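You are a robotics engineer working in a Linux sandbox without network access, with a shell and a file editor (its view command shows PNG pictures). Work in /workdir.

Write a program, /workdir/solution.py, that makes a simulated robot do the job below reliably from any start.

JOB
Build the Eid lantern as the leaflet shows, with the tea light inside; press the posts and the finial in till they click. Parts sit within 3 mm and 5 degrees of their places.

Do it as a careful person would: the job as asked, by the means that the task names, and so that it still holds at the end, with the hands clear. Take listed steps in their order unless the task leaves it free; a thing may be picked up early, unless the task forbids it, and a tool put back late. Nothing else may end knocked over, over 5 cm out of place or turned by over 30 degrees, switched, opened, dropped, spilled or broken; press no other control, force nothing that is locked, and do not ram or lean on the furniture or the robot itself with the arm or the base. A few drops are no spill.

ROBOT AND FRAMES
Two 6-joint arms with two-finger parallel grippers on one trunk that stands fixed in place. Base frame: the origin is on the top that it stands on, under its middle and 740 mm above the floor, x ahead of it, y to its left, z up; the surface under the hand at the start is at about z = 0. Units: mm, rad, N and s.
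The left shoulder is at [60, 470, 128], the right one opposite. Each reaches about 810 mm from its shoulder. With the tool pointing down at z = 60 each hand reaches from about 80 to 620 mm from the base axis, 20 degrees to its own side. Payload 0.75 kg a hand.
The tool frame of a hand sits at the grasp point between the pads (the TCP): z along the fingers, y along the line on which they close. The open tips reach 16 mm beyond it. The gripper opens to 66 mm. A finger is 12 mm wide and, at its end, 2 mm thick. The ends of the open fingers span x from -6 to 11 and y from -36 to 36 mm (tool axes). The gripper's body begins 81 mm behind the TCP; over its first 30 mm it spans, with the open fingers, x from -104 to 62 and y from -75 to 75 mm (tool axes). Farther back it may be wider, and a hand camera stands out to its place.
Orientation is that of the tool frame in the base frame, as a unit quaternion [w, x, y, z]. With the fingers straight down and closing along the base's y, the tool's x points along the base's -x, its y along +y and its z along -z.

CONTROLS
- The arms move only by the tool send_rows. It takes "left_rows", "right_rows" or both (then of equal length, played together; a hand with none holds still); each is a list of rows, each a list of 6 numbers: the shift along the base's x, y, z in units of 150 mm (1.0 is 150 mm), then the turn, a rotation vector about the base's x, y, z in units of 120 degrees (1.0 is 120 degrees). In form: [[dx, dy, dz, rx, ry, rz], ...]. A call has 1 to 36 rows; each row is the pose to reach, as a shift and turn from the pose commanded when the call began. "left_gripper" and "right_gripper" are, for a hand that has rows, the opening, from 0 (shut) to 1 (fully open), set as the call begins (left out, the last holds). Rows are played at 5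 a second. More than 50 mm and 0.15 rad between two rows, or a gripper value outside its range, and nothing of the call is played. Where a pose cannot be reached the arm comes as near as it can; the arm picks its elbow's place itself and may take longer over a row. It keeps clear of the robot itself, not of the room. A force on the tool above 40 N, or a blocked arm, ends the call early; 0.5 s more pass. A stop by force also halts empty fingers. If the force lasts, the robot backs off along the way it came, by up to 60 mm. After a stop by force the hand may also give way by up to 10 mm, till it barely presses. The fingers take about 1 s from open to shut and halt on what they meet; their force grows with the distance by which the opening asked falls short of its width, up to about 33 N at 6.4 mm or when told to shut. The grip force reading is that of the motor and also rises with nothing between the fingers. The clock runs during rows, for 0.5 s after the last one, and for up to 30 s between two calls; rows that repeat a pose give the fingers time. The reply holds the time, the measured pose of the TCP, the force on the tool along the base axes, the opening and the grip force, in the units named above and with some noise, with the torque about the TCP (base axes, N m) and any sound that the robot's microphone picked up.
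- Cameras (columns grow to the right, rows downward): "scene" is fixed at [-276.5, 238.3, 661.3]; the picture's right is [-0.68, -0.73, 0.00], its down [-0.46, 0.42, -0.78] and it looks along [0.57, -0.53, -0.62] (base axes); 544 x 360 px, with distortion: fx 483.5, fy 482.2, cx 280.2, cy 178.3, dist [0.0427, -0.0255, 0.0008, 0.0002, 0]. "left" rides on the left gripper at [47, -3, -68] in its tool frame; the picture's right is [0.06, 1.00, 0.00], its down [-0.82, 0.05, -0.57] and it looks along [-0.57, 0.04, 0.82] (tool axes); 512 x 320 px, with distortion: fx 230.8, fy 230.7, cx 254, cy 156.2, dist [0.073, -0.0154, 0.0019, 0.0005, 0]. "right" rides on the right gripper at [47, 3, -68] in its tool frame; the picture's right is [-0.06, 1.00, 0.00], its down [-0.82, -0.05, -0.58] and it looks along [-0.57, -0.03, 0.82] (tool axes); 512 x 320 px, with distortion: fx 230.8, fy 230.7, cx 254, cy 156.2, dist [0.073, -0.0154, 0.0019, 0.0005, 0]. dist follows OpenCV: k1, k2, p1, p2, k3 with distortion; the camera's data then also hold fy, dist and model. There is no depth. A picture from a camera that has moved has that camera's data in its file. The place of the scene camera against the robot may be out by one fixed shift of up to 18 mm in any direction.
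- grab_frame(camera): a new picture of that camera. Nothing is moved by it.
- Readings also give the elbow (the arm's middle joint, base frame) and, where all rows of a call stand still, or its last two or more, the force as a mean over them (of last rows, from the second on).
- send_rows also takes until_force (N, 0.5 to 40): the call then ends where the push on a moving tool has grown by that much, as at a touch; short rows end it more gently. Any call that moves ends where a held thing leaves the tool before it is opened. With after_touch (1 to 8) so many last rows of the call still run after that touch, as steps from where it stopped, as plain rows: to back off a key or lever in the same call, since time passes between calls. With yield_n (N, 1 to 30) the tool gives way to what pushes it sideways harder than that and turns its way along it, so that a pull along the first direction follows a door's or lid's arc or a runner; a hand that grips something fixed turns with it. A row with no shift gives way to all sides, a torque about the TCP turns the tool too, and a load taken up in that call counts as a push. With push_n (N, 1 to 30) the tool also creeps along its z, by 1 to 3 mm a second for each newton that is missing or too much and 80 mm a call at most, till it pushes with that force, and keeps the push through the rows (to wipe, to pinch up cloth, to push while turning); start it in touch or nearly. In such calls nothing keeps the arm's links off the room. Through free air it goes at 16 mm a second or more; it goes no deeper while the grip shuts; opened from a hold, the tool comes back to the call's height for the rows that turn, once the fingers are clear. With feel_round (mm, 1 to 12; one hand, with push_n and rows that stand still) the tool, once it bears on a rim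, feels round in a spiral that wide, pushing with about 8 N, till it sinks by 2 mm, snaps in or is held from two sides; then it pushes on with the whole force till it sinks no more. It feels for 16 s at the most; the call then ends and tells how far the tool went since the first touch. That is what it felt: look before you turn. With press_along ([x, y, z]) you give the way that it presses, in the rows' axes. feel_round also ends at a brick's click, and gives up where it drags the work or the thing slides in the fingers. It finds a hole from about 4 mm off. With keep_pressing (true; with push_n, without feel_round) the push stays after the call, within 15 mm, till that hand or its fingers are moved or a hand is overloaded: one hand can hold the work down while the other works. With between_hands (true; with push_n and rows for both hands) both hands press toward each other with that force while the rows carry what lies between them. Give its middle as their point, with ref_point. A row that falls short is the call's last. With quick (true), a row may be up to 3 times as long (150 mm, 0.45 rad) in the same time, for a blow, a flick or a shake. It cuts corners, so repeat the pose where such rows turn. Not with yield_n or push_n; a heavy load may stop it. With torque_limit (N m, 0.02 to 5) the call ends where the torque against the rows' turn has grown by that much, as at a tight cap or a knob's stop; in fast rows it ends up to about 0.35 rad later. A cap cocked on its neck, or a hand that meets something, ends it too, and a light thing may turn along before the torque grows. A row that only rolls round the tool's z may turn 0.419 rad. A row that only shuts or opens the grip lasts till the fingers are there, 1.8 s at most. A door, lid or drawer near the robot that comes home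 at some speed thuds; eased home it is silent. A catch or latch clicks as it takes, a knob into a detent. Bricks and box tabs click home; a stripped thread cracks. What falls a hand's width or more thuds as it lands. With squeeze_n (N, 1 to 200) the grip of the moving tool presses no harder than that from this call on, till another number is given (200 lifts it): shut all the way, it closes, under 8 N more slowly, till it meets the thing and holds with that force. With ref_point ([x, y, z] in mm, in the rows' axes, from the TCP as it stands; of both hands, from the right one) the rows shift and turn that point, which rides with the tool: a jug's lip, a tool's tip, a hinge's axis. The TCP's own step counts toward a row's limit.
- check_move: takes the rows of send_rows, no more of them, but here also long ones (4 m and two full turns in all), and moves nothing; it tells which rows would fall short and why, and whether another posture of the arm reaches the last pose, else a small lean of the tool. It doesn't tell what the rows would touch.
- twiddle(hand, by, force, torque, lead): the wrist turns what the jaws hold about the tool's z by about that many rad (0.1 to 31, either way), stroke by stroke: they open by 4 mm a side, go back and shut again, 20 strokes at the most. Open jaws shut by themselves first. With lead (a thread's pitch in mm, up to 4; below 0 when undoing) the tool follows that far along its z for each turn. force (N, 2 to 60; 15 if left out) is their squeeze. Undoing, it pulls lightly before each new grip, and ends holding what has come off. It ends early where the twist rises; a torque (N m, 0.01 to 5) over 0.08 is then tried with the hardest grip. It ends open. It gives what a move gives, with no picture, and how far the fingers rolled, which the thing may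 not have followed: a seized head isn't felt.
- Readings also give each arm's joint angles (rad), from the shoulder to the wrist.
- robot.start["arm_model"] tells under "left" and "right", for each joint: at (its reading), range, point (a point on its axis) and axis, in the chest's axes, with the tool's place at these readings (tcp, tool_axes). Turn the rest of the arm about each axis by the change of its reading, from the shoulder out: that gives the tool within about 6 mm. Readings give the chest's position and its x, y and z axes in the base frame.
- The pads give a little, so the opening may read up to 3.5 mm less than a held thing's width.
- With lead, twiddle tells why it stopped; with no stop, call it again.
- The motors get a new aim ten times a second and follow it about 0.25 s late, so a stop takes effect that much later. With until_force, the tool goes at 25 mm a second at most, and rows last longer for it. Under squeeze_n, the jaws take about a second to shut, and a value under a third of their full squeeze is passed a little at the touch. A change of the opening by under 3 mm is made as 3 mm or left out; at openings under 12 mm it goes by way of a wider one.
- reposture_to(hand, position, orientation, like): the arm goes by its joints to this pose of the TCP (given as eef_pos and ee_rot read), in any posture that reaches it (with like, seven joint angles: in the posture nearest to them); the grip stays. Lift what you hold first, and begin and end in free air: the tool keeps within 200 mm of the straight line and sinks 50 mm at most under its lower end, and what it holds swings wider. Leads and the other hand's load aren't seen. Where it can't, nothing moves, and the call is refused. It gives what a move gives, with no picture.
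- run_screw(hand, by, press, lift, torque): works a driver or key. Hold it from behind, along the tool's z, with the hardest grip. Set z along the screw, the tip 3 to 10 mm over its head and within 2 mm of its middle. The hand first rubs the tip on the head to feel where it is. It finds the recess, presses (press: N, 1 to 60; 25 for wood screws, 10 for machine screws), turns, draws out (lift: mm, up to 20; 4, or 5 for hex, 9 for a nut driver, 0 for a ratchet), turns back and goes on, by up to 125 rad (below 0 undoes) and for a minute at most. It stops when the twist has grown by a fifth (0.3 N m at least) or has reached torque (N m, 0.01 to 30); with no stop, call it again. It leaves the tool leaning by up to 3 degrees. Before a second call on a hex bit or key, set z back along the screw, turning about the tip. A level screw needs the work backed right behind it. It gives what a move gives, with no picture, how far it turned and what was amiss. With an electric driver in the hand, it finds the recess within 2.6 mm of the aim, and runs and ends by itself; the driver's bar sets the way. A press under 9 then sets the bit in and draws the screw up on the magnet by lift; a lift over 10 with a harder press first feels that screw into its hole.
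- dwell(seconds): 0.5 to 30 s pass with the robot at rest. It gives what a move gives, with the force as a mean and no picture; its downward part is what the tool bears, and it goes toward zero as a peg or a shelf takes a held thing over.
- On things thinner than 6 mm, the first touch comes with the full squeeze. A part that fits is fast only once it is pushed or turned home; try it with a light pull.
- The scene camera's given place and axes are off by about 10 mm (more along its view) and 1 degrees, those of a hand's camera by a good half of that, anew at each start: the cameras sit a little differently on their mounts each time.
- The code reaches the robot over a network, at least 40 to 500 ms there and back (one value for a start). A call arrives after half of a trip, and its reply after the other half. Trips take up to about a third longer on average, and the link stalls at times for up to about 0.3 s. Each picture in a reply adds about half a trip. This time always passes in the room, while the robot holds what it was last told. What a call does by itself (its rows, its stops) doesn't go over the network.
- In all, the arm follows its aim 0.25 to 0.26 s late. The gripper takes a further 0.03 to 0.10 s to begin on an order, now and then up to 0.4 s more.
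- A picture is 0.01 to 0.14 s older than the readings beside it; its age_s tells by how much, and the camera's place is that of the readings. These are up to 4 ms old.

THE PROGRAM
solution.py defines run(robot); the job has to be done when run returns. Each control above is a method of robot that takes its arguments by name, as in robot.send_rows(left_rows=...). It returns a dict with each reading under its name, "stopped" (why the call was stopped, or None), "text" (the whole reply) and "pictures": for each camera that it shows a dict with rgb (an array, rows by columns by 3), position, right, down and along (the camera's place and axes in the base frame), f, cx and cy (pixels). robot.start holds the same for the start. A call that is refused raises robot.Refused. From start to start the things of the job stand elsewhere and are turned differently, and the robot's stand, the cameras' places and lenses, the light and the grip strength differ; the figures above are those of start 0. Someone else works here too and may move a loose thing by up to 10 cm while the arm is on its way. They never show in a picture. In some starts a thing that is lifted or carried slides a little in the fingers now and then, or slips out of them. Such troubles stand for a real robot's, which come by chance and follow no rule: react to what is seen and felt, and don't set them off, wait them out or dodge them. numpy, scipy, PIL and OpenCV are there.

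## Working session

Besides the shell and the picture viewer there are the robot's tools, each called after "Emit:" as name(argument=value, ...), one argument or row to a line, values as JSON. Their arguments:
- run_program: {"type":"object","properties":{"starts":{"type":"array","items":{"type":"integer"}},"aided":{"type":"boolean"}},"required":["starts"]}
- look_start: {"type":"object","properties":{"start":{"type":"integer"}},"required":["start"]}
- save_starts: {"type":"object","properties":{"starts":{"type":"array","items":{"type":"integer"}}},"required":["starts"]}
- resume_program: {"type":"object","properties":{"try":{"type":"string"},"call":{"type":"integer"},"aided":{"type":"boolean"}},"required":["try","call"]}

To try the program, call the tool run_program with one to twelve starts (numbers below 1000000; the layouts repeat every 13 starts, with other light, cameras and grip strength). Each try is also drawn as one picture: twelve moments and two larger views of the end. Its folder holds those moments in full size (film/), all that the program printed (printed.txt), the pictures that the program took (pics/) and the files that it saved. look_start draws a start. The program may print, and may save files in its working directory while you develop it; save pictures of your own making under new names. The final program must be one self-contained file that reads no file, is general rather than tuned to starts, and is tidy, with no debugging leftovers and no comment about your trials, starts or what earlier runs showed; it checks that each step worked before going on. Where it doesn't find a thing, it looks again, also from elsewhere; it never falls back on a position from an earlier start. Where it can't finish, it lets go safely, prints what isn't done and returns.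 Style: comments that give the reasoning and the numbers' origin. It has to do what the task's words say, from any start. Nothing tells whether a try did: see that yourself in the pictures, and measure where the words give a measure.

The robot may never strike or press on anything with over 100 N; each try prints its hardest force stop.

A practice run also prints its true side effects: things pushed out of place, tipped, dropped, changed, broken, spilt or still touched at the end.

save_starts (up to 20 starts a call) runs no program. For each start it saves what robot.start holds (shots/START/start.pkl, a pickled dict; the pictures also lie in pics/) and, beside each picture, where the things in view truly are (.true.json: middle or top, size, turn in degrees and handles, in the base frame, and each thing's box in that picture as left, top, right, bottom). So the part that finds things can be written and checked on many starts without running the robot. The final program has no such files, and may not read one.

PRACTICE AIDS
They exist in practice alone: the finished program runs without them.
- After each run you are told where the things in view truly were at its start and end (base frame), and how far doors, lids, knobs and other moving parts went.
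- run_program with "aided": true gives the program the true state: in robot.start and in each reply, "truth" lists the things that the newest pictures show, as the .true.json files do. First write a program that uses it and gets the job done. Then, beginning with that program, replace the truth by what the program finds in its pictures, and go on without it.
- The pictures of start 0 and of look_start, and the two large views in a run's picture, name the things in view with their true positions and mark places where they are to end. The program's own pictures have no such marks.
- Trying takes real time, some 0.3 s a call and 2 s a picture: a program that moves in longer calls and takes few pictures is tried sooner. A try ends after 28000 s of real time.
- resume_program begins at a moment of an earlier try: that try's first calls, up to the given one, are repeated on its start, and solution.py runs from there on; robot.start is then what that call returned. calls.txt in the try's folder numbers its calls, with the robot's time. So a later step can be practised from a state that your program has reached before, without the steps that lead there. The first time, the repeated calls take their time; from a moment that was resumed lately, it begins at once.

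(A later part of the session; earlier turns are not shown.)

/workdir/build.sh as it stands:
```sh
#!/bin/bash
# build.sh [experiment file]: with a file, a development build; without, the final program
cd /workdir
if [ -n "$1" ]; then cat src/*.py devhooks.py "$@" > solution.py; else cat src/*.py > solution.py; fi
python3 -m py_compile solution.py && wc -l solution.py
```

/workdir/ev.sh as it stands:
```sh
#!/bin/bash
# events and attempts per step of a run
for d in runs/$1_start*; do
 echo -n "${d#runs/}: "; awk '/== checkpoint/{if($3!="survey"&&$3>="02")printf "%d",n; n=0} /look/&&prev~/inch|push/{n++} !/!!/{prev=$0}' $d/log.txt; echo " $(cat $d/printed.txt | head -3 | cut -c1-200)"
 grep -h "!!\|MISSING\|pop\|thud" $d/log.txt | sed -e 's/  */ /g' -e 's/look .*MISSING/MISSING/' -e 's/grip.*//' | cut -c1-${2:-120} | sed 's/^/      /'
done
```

Emit:
run_program(
  starts=[8001,8002,8003,8004,8005,8006,8007,8008,8009,8010,8011,8012],
)

```text
start 8001: the program ran to its end; ended at 575 s after 393 calls; force stops 0; side effects: none; picture: runs/089_start8001/film.png
truly, at the start (base frame, mm): lantern base middle [338.0, -187.0, 11.0], turned -96.0 degrees; green lantern panel middle [402.0, 19.0, 57.0], turned -95.0 degrees; purple lantern panel middle [368.0, 22.0, 57.0], turned -95.0 degrees; purple lantern panel middle [300.0, 28.0, 57.0], turned -95.0 degrees; green lantern panel middle [334.0, 25.0, 57.0], turned -95.0 degrees; battery tea light middle [145.0, -158.0, 18.0], turned 165.0 degrees; lantern roof middle [319.0, -487.0, 37.0], turned -119.0 degrees; lantern post middle [198.0, 65.0, 65.0], turned -95.0 degrees; lantern post middle [193.0, 10.0, 65.0], turned -95.0 degrees; lantern post middle [252.0, 60.0, 65.0], turned -95.0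 degrees; lantern post middle [247.0, 5.0, 65.0], turned -95.0 degrees; crescent finial middle [353.0, -373.0, 17.0], turned -174.0 degrees; lantern parts rack middle [290.0, 29.0, 11.0], turned -95.0 degrees; lantern parts board middle [280.0, -383.0, 10.0], turned -113.0 degrees; green t-shirt middle [304.0, 258.0, 23.0], its own corners (two of the hem, then the upper outer ends) [[215.0, 238.0, 2.0], [285.0, 179.0, 15.0], [359.0, 170.0, 11.0], [269.0, 359.0, 1.0]], the middle of its top edge [411.0, 225.0, 14.0], 24% lying open; lantern leaflet middle [587.0, -236.0, 133.0], turned -90.0 degrees
truly, at the end (base frame, mm): lantern base middle [328.0, -193.0, 11.0], turned -96.0 degrees; green lantern panel middle [370.0, -197.0, 67.0], turned -96.0 degrees; purple lantern panel middle [323.0, -235.0, 67.0], turned 174.0 degrees; purple lantern panel middle [333.0, -151.0, 67.0], turned 174.0 degrees; green lantern panel middle [286.0, -189.0, 67.0], turned -96.0 degrees; lantern roof middle [327.0, -194.0, 142.0], turned -6.0 degrees; lantern post middle [282.0, -230.0, 62.0], turned -96.0 degrees; lantern post middle [291.0, -147.0, 62.0], turned -97.0 degrees; lantern post middle [365.0, -239.0, 62.0], turned 174.0 degrees; lantern post middle [374.0, -156.0, 62.0], turned -97.0 degrees; crescent finial middle [327.0, -194.0, 186.0], turned 84.0 degrees; green t-shirt middle [304.0, 258.0, 23.0], its own corners (two of the hem, then the upper outer ends) [[215.0, 238.0, 2.0], [285.0, 179.0, 15.0], [359.0, 170.0, 11.0], [269.0, 359.0, 1.0]], the middle of its top edge [411.0, 225.0, 14.0], 24% lying open; lantern parts board middle [281.0, -382.0, 10.0], turned -113.0 degrees; lantern parts rack middle [290.0, 28.0, 11.0], turned -95.0 degrees; lantern leaflet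 middle [587.0, -236.0, 133.0], turned -90.0 degrees
The lantern is built.

start 8002: the program ran to its end; ended at 603 s after 415 calls; force stops 0; side effects: none; picture: runs/089_start8002/film.png
truly, at the start (base frame, mm): lantern base middle [372.0, -252.0, 11.0], turned 140.0 degrees; green lantern panel middle [381.0, -18.0, 57.0], turned -94.0 degrees; purple lantern panel middle [347.0, -16.0, 57.0], turned -94.0 degrees; purple lantern panel middle [279.0, -11.0, 57.0], turned -94.0 degrees; green lantern panel middle [313.0, -13.0, 57.0], turned -94.0 degrees; battery tea light middle [126.0, -339.0, 18.0], turned 2.0 degrees; lantern roof middle [384.0, -474.0, 39.0], turned 73.0 degrees; lantern post middle [175.0, 24.0, 65.0], turned -94.0 degrees; lantern post middle [172.0, -32.0, 65.0], turned -94.0 degrees; lantern post middle [230.0, 20.0, 65.0], turned -94.0 degrees; lantern post middle [226.0, -36.0, 65.0], turned -94.0 degrees; crescent finial middle [233.0, -281.0, 9.0], turned -175.0 degrees; lantern parts board middle [313.0, -444.0, 10.0], turned -92.0 degrees; green t-shirt middle [304.0, 208.0, 23.0], its own corners (two of the hem, then the upper outer ends) [[215.0, 188.0, 2.0], [285.0, 129.0, 15.0], [359.0, 120.0, 11.0], [269.0, 309.0, 1.0]], the middle of its top edge [411.0, 175.0, 14.0], 24% lying open; lantern leaflet middle [584.0, -268.0, 133.0], turned -91.0 degrees
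truly, at the end (base frame, mm): lantern base middle [369.0, -254.0, 11.0], turned 140.0 degrees; green lantern panel middle [337.0, -228.0, 67.0], turned -129.0 degrees; lantern roof middle [370.0, -254.0, 142.0], turned 140.0 degrees; lantern post middle [310.0, -260.0, 62.0], turned -130.0 degrees; lantern post middle [364.0, -195.0, 62.0], turned -130.0 degrees; lantern post middle [429.0, -249.0, 62.0], turned -130.0 degrees; crescent finial middle [370.0, -254.0, 186.0], turned 50.0 degrees; green t-shirt middle [304.0, 208.0, 23.0], its own corners (two of the hem, then the upper outer ends) [[215.0, 188.0, 2.0], [285.0, 129.0, 15.0], [359.0, 120.0, 11.0], [269.0, 309.0, 1.0]], the middle of its top edge [411.0, 175.0, 14.0], 24% lying open; lantern parts rack middle [266.0, -11.0, 11.0], turned -94.0 degrees; lantern leaflet middle [584.0, -268.0, 133.0], turned -91.0 degrees; lantern parts board middle [313.0, -444.0, 10.0], turned -92.0 degrees
The lantern is built.

start 8003: the program ran to its end; ended at 682 s after 425 calls; force stops 0; side effects: none; picture: runs/089_start8003/film.png
truly, at the start (base frame, mm): lantern base middle [281.0, -224.0, 11.0], turned -102.0 degrees; green lantern panel middle [381.0, -54.0, 57.0], turned -106.0 degrees; purple lantern panel middle [348.0, -45.0, 57.0], turned -106.0 degrees; purple lantern panel middle [283.0, -26.0, 57.0], turned -106.0 degrees; green lantern panel middle [316.0, -35.0, 57.0], turned -106.0 degrees; battery tea light middle [397.0, -202.0, 18.0], turned -54.0 degrees; lantern roof middle [386.0, -456.0, 37.0], turned 0.0 degrees; lantern post middle [190.0, 31.0, 65.0], turned -106.0 degrees; lantern post middle [174.0, -23.0, 65.0], turned -106.0 degrees; lantern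 post middle [242.0, 16.0, 65.0], turned -106.0 degrees; lantern post middle [226.0, -38.0, 65.0], turned -106.0 degrees; crescent finial middle [459.0, -275.0, 9.0], turned 101.0 degrees; lantern parts board middle [295.0, -395.0, 10.0], turned -96.0 degrees; green t-shirt middle [304.0, 208.0, 23.0], its own corners (two of the hem, then the upper outer ends) [[215.0, 188.0, 2.0], [285.0, 129.0, 15.0], [359.0, 120.0, 11.0], [269.0, 309.0, 1.0]], the middle of its top edge [411.0, 175.0, 14.0], 24% lying open; lantern leaflet middle [605.0, -221.0, 133.0], turned -90.0 degrees
truly, at the end (base frame, mm): lantern base middle [279.0, -232.0, 11.0], turned -101.0 degrees; purple lantern panel middle [288.0, -191.0, 67.0], turned 169.0 degrees; green lantern panel middle [238.0, -224.0, 67.0], turned -101.0 degrees; lantern roof middle [279.0, -233.0, 142.0], turned 78.0 degrees; lantern post middle [229.0, -265.0, 62.0], turned -101.0 degrees; lantern post middle [246.0, -183.0, 62.0], turned -102.0 degrees; lantern post middle [328.0, -200.0, 62.0], turned -101.0 degrees; crescent finial middle [279.0, -233.0, 186.0], turned -102.0 degrees; green t-shirt middle [304.0, 208.0, 23.0], its own corners (two of the hem, then the upper outer ends) [[215.0, 188.0, 2.0], [285.0, 129.0, 15.0], [359.0, 120.0, 11.0], [269.0, 309.0, 1.0]], the middle of its top edge [411.0, 175.0, 14.0], 24% lying open; lantern parts rack middle [273.0, -23.0, 11.0], turned -106.0 degrees; lantern parts board middle [295.0, -395.0, 10.0], turned -96.0 degrees
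The lantern is built.

start 8004: the program ran to its end; ended at 603 s after 385 calls; force stops 0; side effects: none; picture: runs/089_start8004/film.png
truly, at the start (base frame, mm): lantern base middle [367.0, -228.0, 11.0], turned 6.0 degrees; green lantern panel middle [350.0, -14.0, 57.0], turned -79.0 degrees; purple lantern panel middle [317.0, -20.0, 57.0], turned -79.0 degrees; purple lantern panel middle [250.0, -34.0, 57.0], turned -79.0 degrees; green lantern panel middle [283.0, -27.0, 57.0], turned -79.0 degrees; battery tea light middle [239.0, -374.0, 26.0], turned 86.0 degrees; lantern roof middle [387.0, -434.0, 39.0], turned 162.0 degrees; lantern post middle [141.0, -27.0, 65.0], turned -79.0 degrees; lantern post middle [152.0, -82.0, 65.0], turned -79.0 degrees; lantern post middle [195.0, -16.0, 65.0], turned -79.0 degrees; lantern post middle [206.0, -71.0, 65.0], turned -79.0 degrees; crescent finial middle [270.0, -523.0, 9.0], turned 141.0 degrees; lantern parts rack middle [240.0, -36.0, 11.0], turned -79.0 degrees; lantern parts board middle [280.0, -409.0, 10.0], turned -90.0 degrees; green t-shirt middle [304.0, 208.0, 23.0], its own corners (two of the hem, then the upper outer ends) [[215.0, 188.0, 2.0], [285.0, 129.0, 15.0], [359.0, 120.0, 11.0], [269.0, 309.0, 1.0]], the middle of its top edge [411.0, 175.0, 14.0], 24% lying open; lantern leaflet middle [619.0, -220.0, 133.0], turned -90.0 degrees
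truly, at the end (base frame, mm): lantern base middle [357.0, -235.0, 11.0], turned 3.0 degrees; green lantern panel middle [355.0, -192.0, 67.0], turned -177.0 degrees; purple lantern panel middle [399.0, -232.0, 67.0], turned -87.0 degrees; purple lantern panel middle [315.0, -237.0, 67.0], turned -88.0 degrees; green lantern panel middle [359.0, -276.0, 67.0], turned -178.0 degrees; lantern roof middle [356.0, -234.0, 142.0], turned -177.0 degrees; lantern post middle [317.0, -279.0, 62.0], turned -177.0 degrees; lantern post middle [313.0, -195.0, 62.0], turned -178.0 degrees; lantern post middle [397.0, -191.0, 62.0], turned -178.0 degrees; crescent finial middle [356.0, -234.0, 186.0], turned -177.0 degrees; green t-shirt middle [304.0, 208.0, 23.0], its own corners (two of the hem, then the upper outer ends) [[215.0, 188.0, 2.0], [285.0, 129.0, 15.0], [359.0, 120.0, 11.0], [269.0, 309.0, 1.0]], the middle of its top edge [411.0, 175.0, 14.0], 24% lying open; lantern parts rack middle [239.0, -37.0, 11.0], turned -79.0 degrees; lantern leaflet middle [619.0, -220.0, 133.0], turned -90.0 degrees; lantern parts board middle [280.0, -409.0, 10.0], turned -90.0 degrees
The lantern is built.

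start 8005: the program ran to its end; ended at 708 s after 418 calls; force stops 0; side effects: none; picture: runs/089_start8005/film.png
truly, at the start (base frame, mm): lantern base middle [386.0, -207.0, 11.0], turned 75.0 degrees; green lantern panel middle [336.0, 7.0, 57.0], turned -85.0 degrees; purple lantern panel middle [302.0, 5.0, 57.0], turned -85.0 degrees; purple lantern panel middle [234.0, -1.0, 57.0], turned -85.0 degrees; green lantern panel middle [268.0, 2.0, 57.0], turned -85.0 degrees; battery tea light middle [246.0, -347.0, 26.0], turned -134.0 degrees; lantern roof middle [190.0, -162.0, 31.0], turned 107.0 degrees; lantern post middle [126.0, 19.0, 65.0], turned -85.0 degrees; lantern post middle [131.0, -37.0, 65.0], turned -85.0 degrees; lantern post middle [181.0, 23.0, 65.0], turned -85.0 degrees; lantern post middle [186.0, -33.0, 65.0], turned -85.0 degrees; crescent finial middle [424.0, -365.0, 9.0], turned -32.0 degrees; lantern parts rack middle [223.0, -2.0, 11.0], turned -85.0 degrees; lantern parts board middle [286.0, -376.0, 10.0], turned -88.0 degrees; green t-shirt middle [254.0, 258.0, 23.0], its own corners (two of the hem, then the upper outer ends) [[165.0, 238.0, 2.0], [235.0, 179.0, 15.0], [309.0, 170.0, 11.0], [219.0, 359.0, 1.0]], the middle of its top edge [361.0, 225.0, 14.0], 24% lying open; lantern leaflet middle [571.0, -110.0, 133.0], turned -90.0 degrees
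truly, at the end (base frame, mm): lantern base middle [380.0, -211.0, 11.0], turned 77.0 degrees; green lantern panel middle [421.0, -221.0, 67.0], turned -103.0 degrees; purple lantern panel middle [370.0, -251.0, 67.0], turned 166.0 degrees; purple lantern panel middle [390.0, -170.0, 67.0], turned 167.0 degrees; green lantern panel middle [340.0, -201.0, 67.0], turned -103.0 degrees; lantern roof middle [380.0, -211.0, 142.0], turned 76.0 degrees; lantern post middle [329.0, -242.0, 62.0], turned -104.0 degrees; lantern post middle [349.0, -160.0, 62.0], turned -103.0 degrees; lantern post middle [430.0, -180.0, 62.0], turned -103.0 degrees; crescent finial middle [380.0, -212.0, 186.0], turned 76.0 degrees; green t-shirt middle [254.0, 258.0, 23.0], its own corners (two of the hem, then the upper outer ends) [[165.0, 238.0, 2.0], [235.0, 179.0, 15.0], [309.0, 170.0, 11.0], [219.0, 359.0, 1.0]], the middle of its top edge [361.0, 225.0, 14.0], 24% lying open; lantern parts rack middle [223.0, -2.0, 11.0], turned -85.0 degrees; lantern leaflet middle [571.0, -110.0, 133.0], turned -90.0 degrees; lantern parts board middle [286.0, -376.0, 10.0], turned -88.0 degrees
The lantern is built.

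start 8006: the program ran to its end; ended at 652 s after 410 calls; force stops 0; side effects: none; picture: runs/089_start8006/film.png
truly, at the start (base frame, mm): lantern base middle [402.0, -250.0, 11.0], turned -7.0 degrees; green lantern panel middle [415.0, -57.0, 57.0], turned -91.0 degrees; purple lantern panel middle [382.0, -57.0, 57.0], turned -91.0 degrees; purple lantern panel middle [314.0, -56.0, 57.0], turned -91.0 degrees; green lantern panel middle [348.0, -57.0, 57.0], turned -91.0 degrees; battery tea light middle [409.0, -365.0, 26.0], turned -110.0 degrees; lantern roof middle [167.0, -213.0, 31.0], turned -14.0 degrees; lantern post middle [208.0, -27.0, 65.0], turned -91.0 degrees; lantern post middle [207.0, -83.0, 65.0], turned -91.0 degrees; lantern post middle [263.0, -27.0, 65.0], turned -91.0 degrees; lantern post middle [262.0, -83.0, 65.0], turned -91.0 degrees; crescent finial middle [373.0, -458.0, 17.0], turned 154.0 degrees; lantern parts board middle [308.0, -423.0, 10.0], turned -94.0 degrees; green t-shirt middle [304.0, 208.0, 23.0], its own corners (two of the hem, then the upper outer ends) [[215.0, 188.0, 2.0], [285.0, 129.0, 15.0], [359.0, 120.0, 11.0], [269.0, 309.0, 1.0]], the middle of its top edge [411.0, 175.0, 14.0], 24% lying open; lantern leaflet middle [604.0, -239.0, 133.0], turned -90.0 degrees
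truly, at the end (base frame, mm): lantern base middle [397.0, -254.0, 11.0], turned -8.0 degrees; green lantern panel middle [403.0, -212.0, 67.0], turned 172.0 degrees; purple lantern panel middle [356.0, -248.0, 67.0], turned -98.0 degrees; lantern roof middle [397.0, -253.0, 142.0], turned -98.0 degrees; lantern post middle [349.0, -290.0, 62.0], turned 172.0 degrees; lantern post middle [361.0, -207.0, 62.0], turned -98.0 degrees; lantern post middle [444.0, -218.0, 62.0], turned 172.0 degrees; crescent finial middle [396.0, -253.0, 186.0], turned -8.0 degrees; green t-shirt middle [304.0, 208.0, 23.0], its own corners (two of the hem, then the upper outer ends) [[215.0, 188.0, 2.0], [285.0, 129.0, 15.0], [359.0, 120.0, 11.0], [269.0, 309.0, 1.0]], the middle of its top edge [411.0, 175.0, 14.0], 24% lying open; lantern leaflet middle [604.0, -239.0, 133.0], turned -90.0 degrees; lantern parts rack middle [303.0, -56.0, 11.0], turned -91.0 degrees; lantern parts board middle [309.0, -423.0, 10.0], turned -94.0 degrees
The lantern is built.

start 8007: the program ran to its end; ended at 724 s after 447 calls; force stops 0; side effects: none; picture: runs/089_start8007/film.png
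truly, at the start (base frame, mm): lantern base middle [285.0, -191.0, 11.0], turned 174.0 degrees; green lantern panel middle [417.0, -26.0, 57.0], turned -101.0 degrees; purple lantern panel middle [384.0, -19.0, 57.0], turned -101.0 degrees; purple lantern panel middle [317.0, -6.0, 57.0], turned -101.0 degrees; green lantern panel middle [350.0, -12.0, 57.0], turned -101.0 degrees; battery tea light middle [93.0, -231.0, 18.0], turned -60.0 degrees; lantern roof middle [327.0, -416.0, 39.0], turned -116.0 degrees; lantern post middle [219.0, 42.0, 65.0], turned -101.0 degrees; lantern post middle [208.0, -13.0, 65.0], turned -101.0 degrees; lantern post middle [273.0, 32.0, 65.0], turned -101.0 degrees; lantern post middle [262.0, -23.0, 65.0], turned -101.0 degrees; crescent finial middle [392.0, -230.0, 9.0], turned 143.0 degrees; lantern parts rack middle [306.0, -4.0, 11.0], turned -101.0 degrees; lantern parts board middle [311.0, -390.0, 10.0], turned -88.0 degrees; green t-shirt middle [254.0, 258.0, 23.0], its own corners (two of the hem, then the upper outer ends) [[165.0, 238.0, 2.0], [235.0, 179.0, 15.0], [309.0, 170.0, 11.0], [219.0, 359.0, 1.0]], the middle of its top edge [361.0, 225.0, 14.0], 24% lying open; lantern leaflet middle [569.0, -170.0, 133.0], turned -90.0 degrees
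truly, at the end (base frame, mm): lantern base middle [274.0, -196.0, 11.0], turned 177.0 degrees; green lantern panel middle [316.0, -197.0, 67.0], turned -92.0 degrees; purple lantern panel middle [272.0, -237.0, 67.0], turned 177.0 degrees; purple lantern panel middle [276.0, -154.0, 67.0], turned 178.0 degrees; green lantern panel middle [232.0, -193.0, 67.0], turned -93.0 degrees; lantern roof middle [274.0, -195.0, 142.0], turned -3.0 degrees; lantern post middle [230.0, -236.0, 62.0], turned -93.0 degrees; lantern post middle [234.0, -152.0, 62.0], turned -93.0 degrees; lantern post middle [314.0, -240.0, 62.0], turned -92.0 degrees; lantern post middle [318.0, -156.0, 62.0], turned -93.0 degrees; crescent finial middle [274.0, -195.0, 186.0], turned -93.0 degrees; green t-shirt middle [254.0, 258.0, 23.0], its own corners (two of the hem, then the upper outer ends) [[165.0, 238.0, 2.0], [235.0, 179.0, 15.0], [309.0, 170.0, 11.0], [219.0, 359.0, 1.0]], the middle of its top edge [361.0, 225.0, 14.0], 24% lying open; lantern parts rack middle [306.0, -5.0, 11.0], turned -101.0 degrees; lantern parts board middle [311.0, -390.0, 10.0], turned -88.0 degrees
The lantern is built.

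start 8008: the program ran to its end; ended at 625 s after 406 calls; force stops 0; side effects: none; picture: runs/089_start8008/film.png
truly, at the start (base frame, mm): lantern base middle [360.0, -145.0, 11.0], turned -20.0 degrees; green lantern panel middle [330.0, 8.0, 57.0], turned -94.0 degrees; purple lantern panel middle [296.0, 11.0, 57.0], turned -94.0 degrees; purple lantern panel middle [228.0, 16.0, 57.0], turned -94.0 degrees; green lantern panel middle [262.0, 14.0, 57.0], turned -94.0 degrees; battery tea light middle [132.0, -168.0, 18.0], turned -154.0 degrees; lantern roof middle [304.0, -445.0, 37.0], turned -145.0 degrees; lantern post middle [125.0, 53.0, 65.0], turned -94.0 degrees; lantern post middle [121.0, -3.0, 65.0], turned -94.0 degrees; lantern post middle [180.0, 48.0, 65.0], turned -94.0 degrees; lantern post middle [176.0, -8.0, 65.0], turned -94.0 degrees; crescent finial middle [378.0, -266.0, 9.0], turned 87.0 degrees; lantern parts board middle [282.0, -347.0, 10.0], turned -95.0 degrees; green t-shirt middle [254.0, 258.0, 23.0], its own corners (two of the hem, then the upper outer ends) [[165.0, 238.0, 2.0], [235.0, 179.0, 15.0], [309.0, 170.0, 11.0], [219.0, 359.0, 1.0]], the middle of its top edge [361.0, 225.0, 14.0], 24% lying open; lantern leaflet middle [569.0, -170.0, 133.0], turned -90.0 degrees
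truly, at the end (base frame, mm): lantern base middle [355.0, -150.0, 11.0], turned -22.0 degrees; purple lantern panel middle [371.0, -112.0, 67.0], turned 158.0 degrees; green lantern panel middle [316.0, -134.0, 67.0], turned -113.0 degrees; lantern roof middle [354.0, -150.0, 142.0], turned -112.0 degrees; lantern post middle [300.0, -173.0, 62.0], turned -113.0 degrees; lantern post middle [332.0, -96.0, 62.0], turned -113.0 degrees; lantern post middle [410.0, -127.0, 62.0], turned -112.0 degrees; crescent finial middle [354.0, -150.0, 186.0], turned 68.0 degrees; green t-shirt middle [254.0, 258.0, 23.0], its own corners (two of the hem, then the upper outer ends) [[165.0, 238.0, 2.0], [235.0, 179.0, 15.0], [309.0, 170.0, 11.0], [219.0, 359.0, 1.0]], the middle of its top edge [361.0, 225.0, 14.0], 24% lying open; lantern parts rack middle [218.0, 16.0, 11.0], turned -94.0 degrees; lantern leaflet middle [569.0, -170.0, 133.0], turned -90.0 degrees; lantern parts board middle [283.0, -347.0, 10.0], turned -95.0 degrees
The lantern is built.

start 8009: the program ran to its end; ended at 684 s after 397 calls; force stops 0; side effects: none; picture: runs/089_start8009/film.png
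truly, at the start (base frame, mm): lantern base middle [344.0, -171.0, 11.0], turned -43.0 degrees; green lantern panel middle [431.0, 12.0, 57.0], turned -86.0 degrees; purple lantern panel middle [397.0, 10.0, 57.0], turned -86.0 degrees; purple lantern panel middle [329.0, 6.0, 57.0], turned -86.0 degrees; green lantern panel middle [363.0, 8.0, 57.0], turned -86.0 degrees; battery tea light middle [475.0, -136.0, 18.0], turned -58.0 degrees; lantern roof middle [409.0, -403.0, 37.0], turned -1.0 degrees; lantern post middle [222.0, 27.0, 65.0], turned -86.0 degrees; lantern post middle [225.0, -29.0, 65.0], turned -86.0 degrees; lantern post middle [277.0, 30.0, 65.0], turned -86.0 degrees; lantern post middle [280.0, -26.0, 65.0], turned -86.0 degrees; crescent finial middle [302.0, -470.0, 17.0], turned 158.0 degrees; lantern parts rack middle [318.0, 5.0, 11.0], turned -86.0 degrees; green t-shirt middle [304.0, 208.0, 23.0], its own corners (two of the hem, then the upper outer ends) [[215.0, 188.0, 2.0], [285.0, 129.0, 15.0], [359.0, 120.0, 11.0], [269.0, 309.0, 1.0]], the middle of its top edge [411.0, 175.0, 14.0], 24% lying open; lantern parts board middle [289.0, -454.0, 10.0], turned -88.0 degrees; lantern leaflet middle [618.0, -235.0, 133.0], turned -90.0 degrees
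truly, at the end (base frame, mm): lantern base middle [337.0, -177.0, 11.0], turned -42.0 degrees; green lantern panel middle [368.0, -205.0, 67.0], turned -132.0 degrees; purple lantern panel middle [309.0, -208.0, 67.0], turned 138.0 degrees; purple lantern panel middle [366.0, -146.0, 67.0], turned 138.0 degrees; green lantern panel middle [307.0, -149.0, 67.0], turned -132.0 degrees; battery tea light middle [337.0, -178.0, 36.0], turned 1.0 degrees; lantern roof middle [337.0, -177.0, 142.0], turned 48.0 degrees; lantern post middle [278.0, -180.0, 62.0], turned -133.0 degrees; lantern post middle [334.0, -118.0, 62.0], turned -133.0 degrees; lantern post middle [340.0, -237.0, 62.0], turned -132.0 degrees; lantern post middle [397.0, -174.0, 62.0], turned -133.0 degrees; crescent finial middle [337.0, -177.0, 186.0], turned 47.0 degrees; lantern leaflet middle [618.0, -235.0, 133.0], turned -90.0 degrees; green t-shirt middle [304.0, 208.0, 23.0], its own corners (two of the hem, then the upper outer ends) [[215.0, 188.0, 2.0], [285.0, 129.0, 15.0], [359.0, 120.0, 11.0], [269.0, 309.0, 1.0]], the middle of its top edge [411.0, 175.0, 14.0], 24% lying open; lantern parts rack middle [318.0, 3.0, 11.0], turned -87.0 degrees; lantern parts board middle [288.0, -454.0, 10.0], turned -88.0 degrees
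The lantern is built.

start 8010: the program ran to its end; ended at 674 s after 396 calls; force stops 0; side effects: none; picture: runs/089_start8010/film.png
truly, at the start (base frame, mm): lantern base middle [330.0, -213.0, 11.0], turned 171.0 degrees; green lantern panel middle [420.0, 38.0, 57.0], turned -67.0 degrees; purple lantern panel middle [389.0, 25.0, 57.0], turned -67.0 degrees; purple lantern panel middle [326.0, -2.0, 57.0], turned -67.0 degrees; green lantern panel middle [357.0, 11.0, 57.0], turned -67.0 degrees; battery tea light middle [229.0, -354.0, 26.0], turned -151.0 degrees; lantern roof middle [423.0, -448.0, 39.0], turned 1.0 degrees; lantern post middle [218.0, -18.0, 65.0], turned -67.0 degrees; lantern post middle [240.0, -69.0, 65.0], turned -67.0 degrees; lantern post middle [269.0, 4.0, 65.0], turned -67.0 degrees; lantern post middle [291.0, -48.0, 65.0], turned -67.0 degrees; crescent finial middle [151.0, -272.0, 9.0], turned 148.0 degrees; lantern parts board middle [322.0, -439.0, 10.0], turned -98.0 degrees; green t-shirt middle [304.0, 208.0, 23.0], its own corners (two of the hem, then the upper outer ends) [[215.0, 188.0, 2.0], [285.0, 129.0, 15.0], [359.0, 120.0, 11.0], [269.0, 309.0, 1.0]], the middle of its top edge [411.0, 175.0, 14.0], 24% lying open; lantern leaflet middle [619.0, -220.0, 133.0], turned -90.0 degrees
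truly, at the end (base frame, mm): lantern base middle [322.0, -218.0, 11.0], turned 173.0 degrees; purple lantern panel middle [328.0, -177.0, 67.0], turned 173.0 degrees; green lantern panel middle [281.0, -213.0, 67.0], turned -97.0 degrees; lantern roof middle [322.0, -219.0, 142.0], turned 83.0 degrees; lantern post middle [275.0, -255.0, 62.0], turned -7.0 degrees; lantern post middle [285.0, -172.0, 62.0], turned -9.0 degrees; lantern post middle [369.0, -182.0, 62.0], turned -7.0 degrees; crescent finial middle [322.0, -219.0, 186.0], turned -97.0 degrees; green t-shirt middle [304.0, 208.0, 23.0], its own corners (two of the hem, then the upper outer ends) [[215.0, 188.0, 2.0], [285.0, 129.0, 15.0], [359.0, 120.0, 11.0], [269.0, 309.0, 1.0]], the middle of its top edge [411.0, 175.0, 14.0], 24% lying open; lantern parts rack middle [316.0, -7.0, 11.0], turned -67.0 degrees; lantern parts board middle [322.0, -439.0, 10.0], turned -98.0 degrees
The lantern is built.

start 8011: the program ran to its end; ended at 858 s after 443 calls; force stops 0; side effects: none; picture: runs/089_start8011/film.png
truly, at the start (base frame, mm): lantern base middle [425.0, -204.0, 11.0], turned 83.0 degrees; green lantern panel middle [356.0, 36.0, 57.0], turned -66.0 degrees; purple lantern panel middle [325.0, 22.0, 57.0], turned -66.0 degrees; purple lantern panel middle [263.0, -6.0, 57.0], turned -66.0 degrees; green lantern panel middle [294.0, 8.0, 57.0], turned -66.0 degrees; battery tea light middle [200.0, -520.0, 18.0], turned -153.0 degrees; lantern roof middle [191.0, -316.0, 37.0], turned -117.0 degrees; lantern post middle [155.0, -24.0, 65.0], turned -66.0 degrees; lantern post middle [178.0, -75.0, 65.0], turned -66.0 degrees; lantern post middle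 [205.0, -1.0, 65.0], turned -66.0 degrees; lantern post middle [228.0, -52.0, 65.0], turned -66.0 degrees; crescent finial middle [311.0, -223.0, 9.0], turned -28.0 degrees; lantern parts rack middle [253.0, -10.0, 11.0], turned -66.0 degrees; lantern parts board middle [289.0, -397.0, 10.0], turned -93.0 degrees; green t-shirt middle [304.0, 208.0, 23.0], its own corners (two of the hem, then the upper outer ends) [[215.0, 188.0, 2.0], [285.0, 129.0, 15.0], [359.0, 120.0, 11.0], [269.0, 309.0, 1.0]], the middle of its top edge [411.0, 175.0, 14.0], 24% lying open; lantern leaflet middle [619.0, -220.0, 133.0], turned -90.0 degrees
truly, at the end (base frame, mm): lantern base middle [414.0, -208.0, 11.0], turned 84.0 degrees; green lantern panel middle [418.0, -166.0, 67.0], turned 174.0 degrees; purple lantern panel middle [455.0, -211.0, 67.0], turned -96.0 degrees; purple lantern panel middle [373.0, -204.0, 67.0], turned -95.0 degrees; green lantern panel middle [410.0, -249.0, 67.0], turned 175.0 degrees; lantern roof middle [415.0, -209.0, 142.0], turned 174.0 degrees; lantern post middle [368.0, -246.0, 62.0], turned 174.0 degrees; lantern post middle [376.0, -162.0, 62.0], turned -96.0 degrees; lantern post middle [460.0, -170.0, 62.0], turned -96.0 degrees; crescent finial middle [415.0, -209.0, 186.0], turned 174.0 degrees; green t-shirt middle [304.0, 208.0, 23.0], its own corners (two of the hem, then the upper outer ends) [[215.0, 188.0, 2.0], [285.0, 129.0, 15.0], [359.0, 120.0, 11.0], [269.0, 309.0, 1.0]], the middle of its top edge [411.0, 175.0, 14.0], 24% lying open; lantern leaflet middle [619.0, -220.0, 133.0], turned -90.0 degrees; lantern parts rack middle [253.0, -11.0, 11.0], turned -66.0 degrees
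The lantern is built.

start 8012: the program ran to its end; ended at 625 s after 407 calls; force stops 0; side effects: none; picture: runs/089_start8012/film.png
truly, at the start (base frame, mm): lantern base middle [281.0, -191.0, 11.0], turned 177.0 degrees; green lantern panel middle [462.0, -46.0, 57.0], turned -96.0 degrees; purple lantern panel middle [428.0, -43.0, 57.0], turned -96.0 degrees; purple lantern panel middle [360.0, -36.0, 57.0], turned -96.0 degrees; green lantern panel middle [394.0, -40.0, 57.0], turned -96.0 degrees; battery tea light middle [349.0, -537.0, 18.0], turned -109.0 degrees; lantern roof middle [376.0, -325.0, 39.0], turned -88.0 degrees; lantern post middle [258.0, 2.0, 65.0], turned -96.0 degrees; lantern post middle [252.0, -54.0, 65.0], turned -96.0 degrees; lantern post middle [312.0, -4.0, 65.0], turned -96.0 degrees; lantern post middle [307.0, -59.0, 65.0], turned -96.0 degrees; crescent finial middle [203.0, -482.0, 9.0], turned 40.0 degrees; lantern parts board middle [325.0, -405.0, 10.0], turned -90.0 degrees; lantern leaflet middle [612.0, -211.0, 133.0], turned -92.0 degrees; green t-shirt middle [304.0, 208.0, 23.0], its own corners (two of the hem, then the upper outer ends) [[215.0, 188.0, 2.0], [285.0, 129.0, 15.0], [359.0, 120.0, 11.0], [269.0, 309.0, 1.0]], the middle of its top edge [411.0, 175.0, 14.0], 24% lying open; lantern parts rack middle [349.0, -35.0, 11.0], turned -96.0 degrees
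truly, at the end (base frame, mm): lantern base middle [272.0, -201.0, 11.0], turned 178.0 degrees; purple lantern panel middle [273.0, -159.0, 67.0], turned 179.0 degrees; green lantern panel middle [230.0, -200.0, 67.0], turned -91.0 degrees; lantern roof middle [271.0, -201.0, 142.0], turned -91.0 degrees; lantern post middle [229.0, -242.0, 62.0], turned -91.0 degrees; lantern post middle [231.0, -158.0, 62.0], turned -92.0 degrees; lantern post middle [315.0, -160.0, 62.0], turned -92.0 degrees; crescent finial middle [271.0, -201.0, 186.0], turned -92.0 degrees; green t-shirt middle [304.0, 208.0, 23.0], its own corners (two of the hem, then the upper outer ends) [[215.0, 188.0, 2.0], [285.0, 129.0, 15.0], [359.0, 120.0, 11.0], [269.0, 309.0, 1.0]], the middle of its top edge [411.0, 175.0, 14.0], 24% lying open; lantern leaflet middle [612.0, -211.0, 133.0], turned -92.0 degrees; lantern parts rack middle [349.0, -36.0, 11.0], turned -95.0 degrees; lantern parts board middle [325.0, -405.0, 10.0], turned -90.0 degrees
The lantern is built.
```

```bash
cd /workdir && ./ev.sh 089 | grep -v SLIDE | head -100; ./build.sh; cmp solution.py /tmp/cand_088.py && echo same; wc solution.py
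```

```text
089_start8001: 11111111111 The lantern is built.
089_start8002: 11111111111 The lantern is built.
089_start8003: 11111111111 The lantern is built.
      179 MISSING ['tea light', 'tea light'] -> tool [ 456.1 -198.7 74.9]
      179 MISSING ['tea light', 'tea light'] -> tool [ 456.1 -198.7 74.9]
      179 !! SEARCH tea light
089_start8004: 11111111111 The lantern is built.
089_start8005: 11111111111 The lantern is built.
      283 463.5 !! LOST green panel held [-96.07 203.35 110.94] [ 1.53 3.56 18.84] o0.0 stopped in row 5 (right hand): the hel
      367 610.8 !! LOST finial held [ 85.59 -131.51 181.71] [ 91.04 -6.56 -22.81] o0.0 stopped in row 7 (right hand): the held
      370 !! SEARCH finial
089_start8006: 11111111111 The lantern is built.
089_start8007: 11111111111 The lantern is built.
       39 64.7 !! LOST finial held [-107.56 6.74 33.78] [86.58 36.11 34.7 ] o0.0 stopped in row 23 (right hand): the held thin
       42 !! SEARCH finial
      182 MISSING ['tea light', 'tea light'] -> tool [ 93.8 -230.7 74.2]
      182 MISSING ['tea light', 'tea light'] -> tool [ 93.8 -230.7 74.2]
      182 !! SEARCH tea light
      369 589.6 !! LOST roof held [ 62.82 -216.56 123.26] [ 0.18 -0.82 -23.73] o0.0 stopped in row 6 (right hand): the held th
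      372 !! SEARCH roof
089_start8008: 11111111111 The lantern is built.
089_start8009: 11111111111 The lantern is built.
      394 MISSING ['finial'] -> tool [ 269.3 -108.8 251.9]
      394 MISSING ['finial'] -> tool [ 269.3 -108.8 251.9]
089_start8010: 11111111111 The lantern is built.
089_start8011: 11111111111 The lantern is built.
      369 686.2 !! LOST finial held [-101.21 -0.17 149.93] [81.1 42.48 33.3 ] o0.0 stopped in row 6 (right hand): the held thi
      372 !! SEARCH finial
       !! Trouble the hand finds no way to take the finial
       !! Trouble the hand finds no way to take the finial
       !! SHOVE finial [ 360.13 -205.97 16.68]
      376 !! SEARCH finial
089_start8012: 11111111111 The lantern is built.
      404 MISSING ['finial'] -> tool [ 176.1 -198.8 250.9]
      404 MISSING ['finial'] -> tool [ 176.1 -198.8 251. ]
2259 solution.py
same
  2259  15728 121968 solution.py
```

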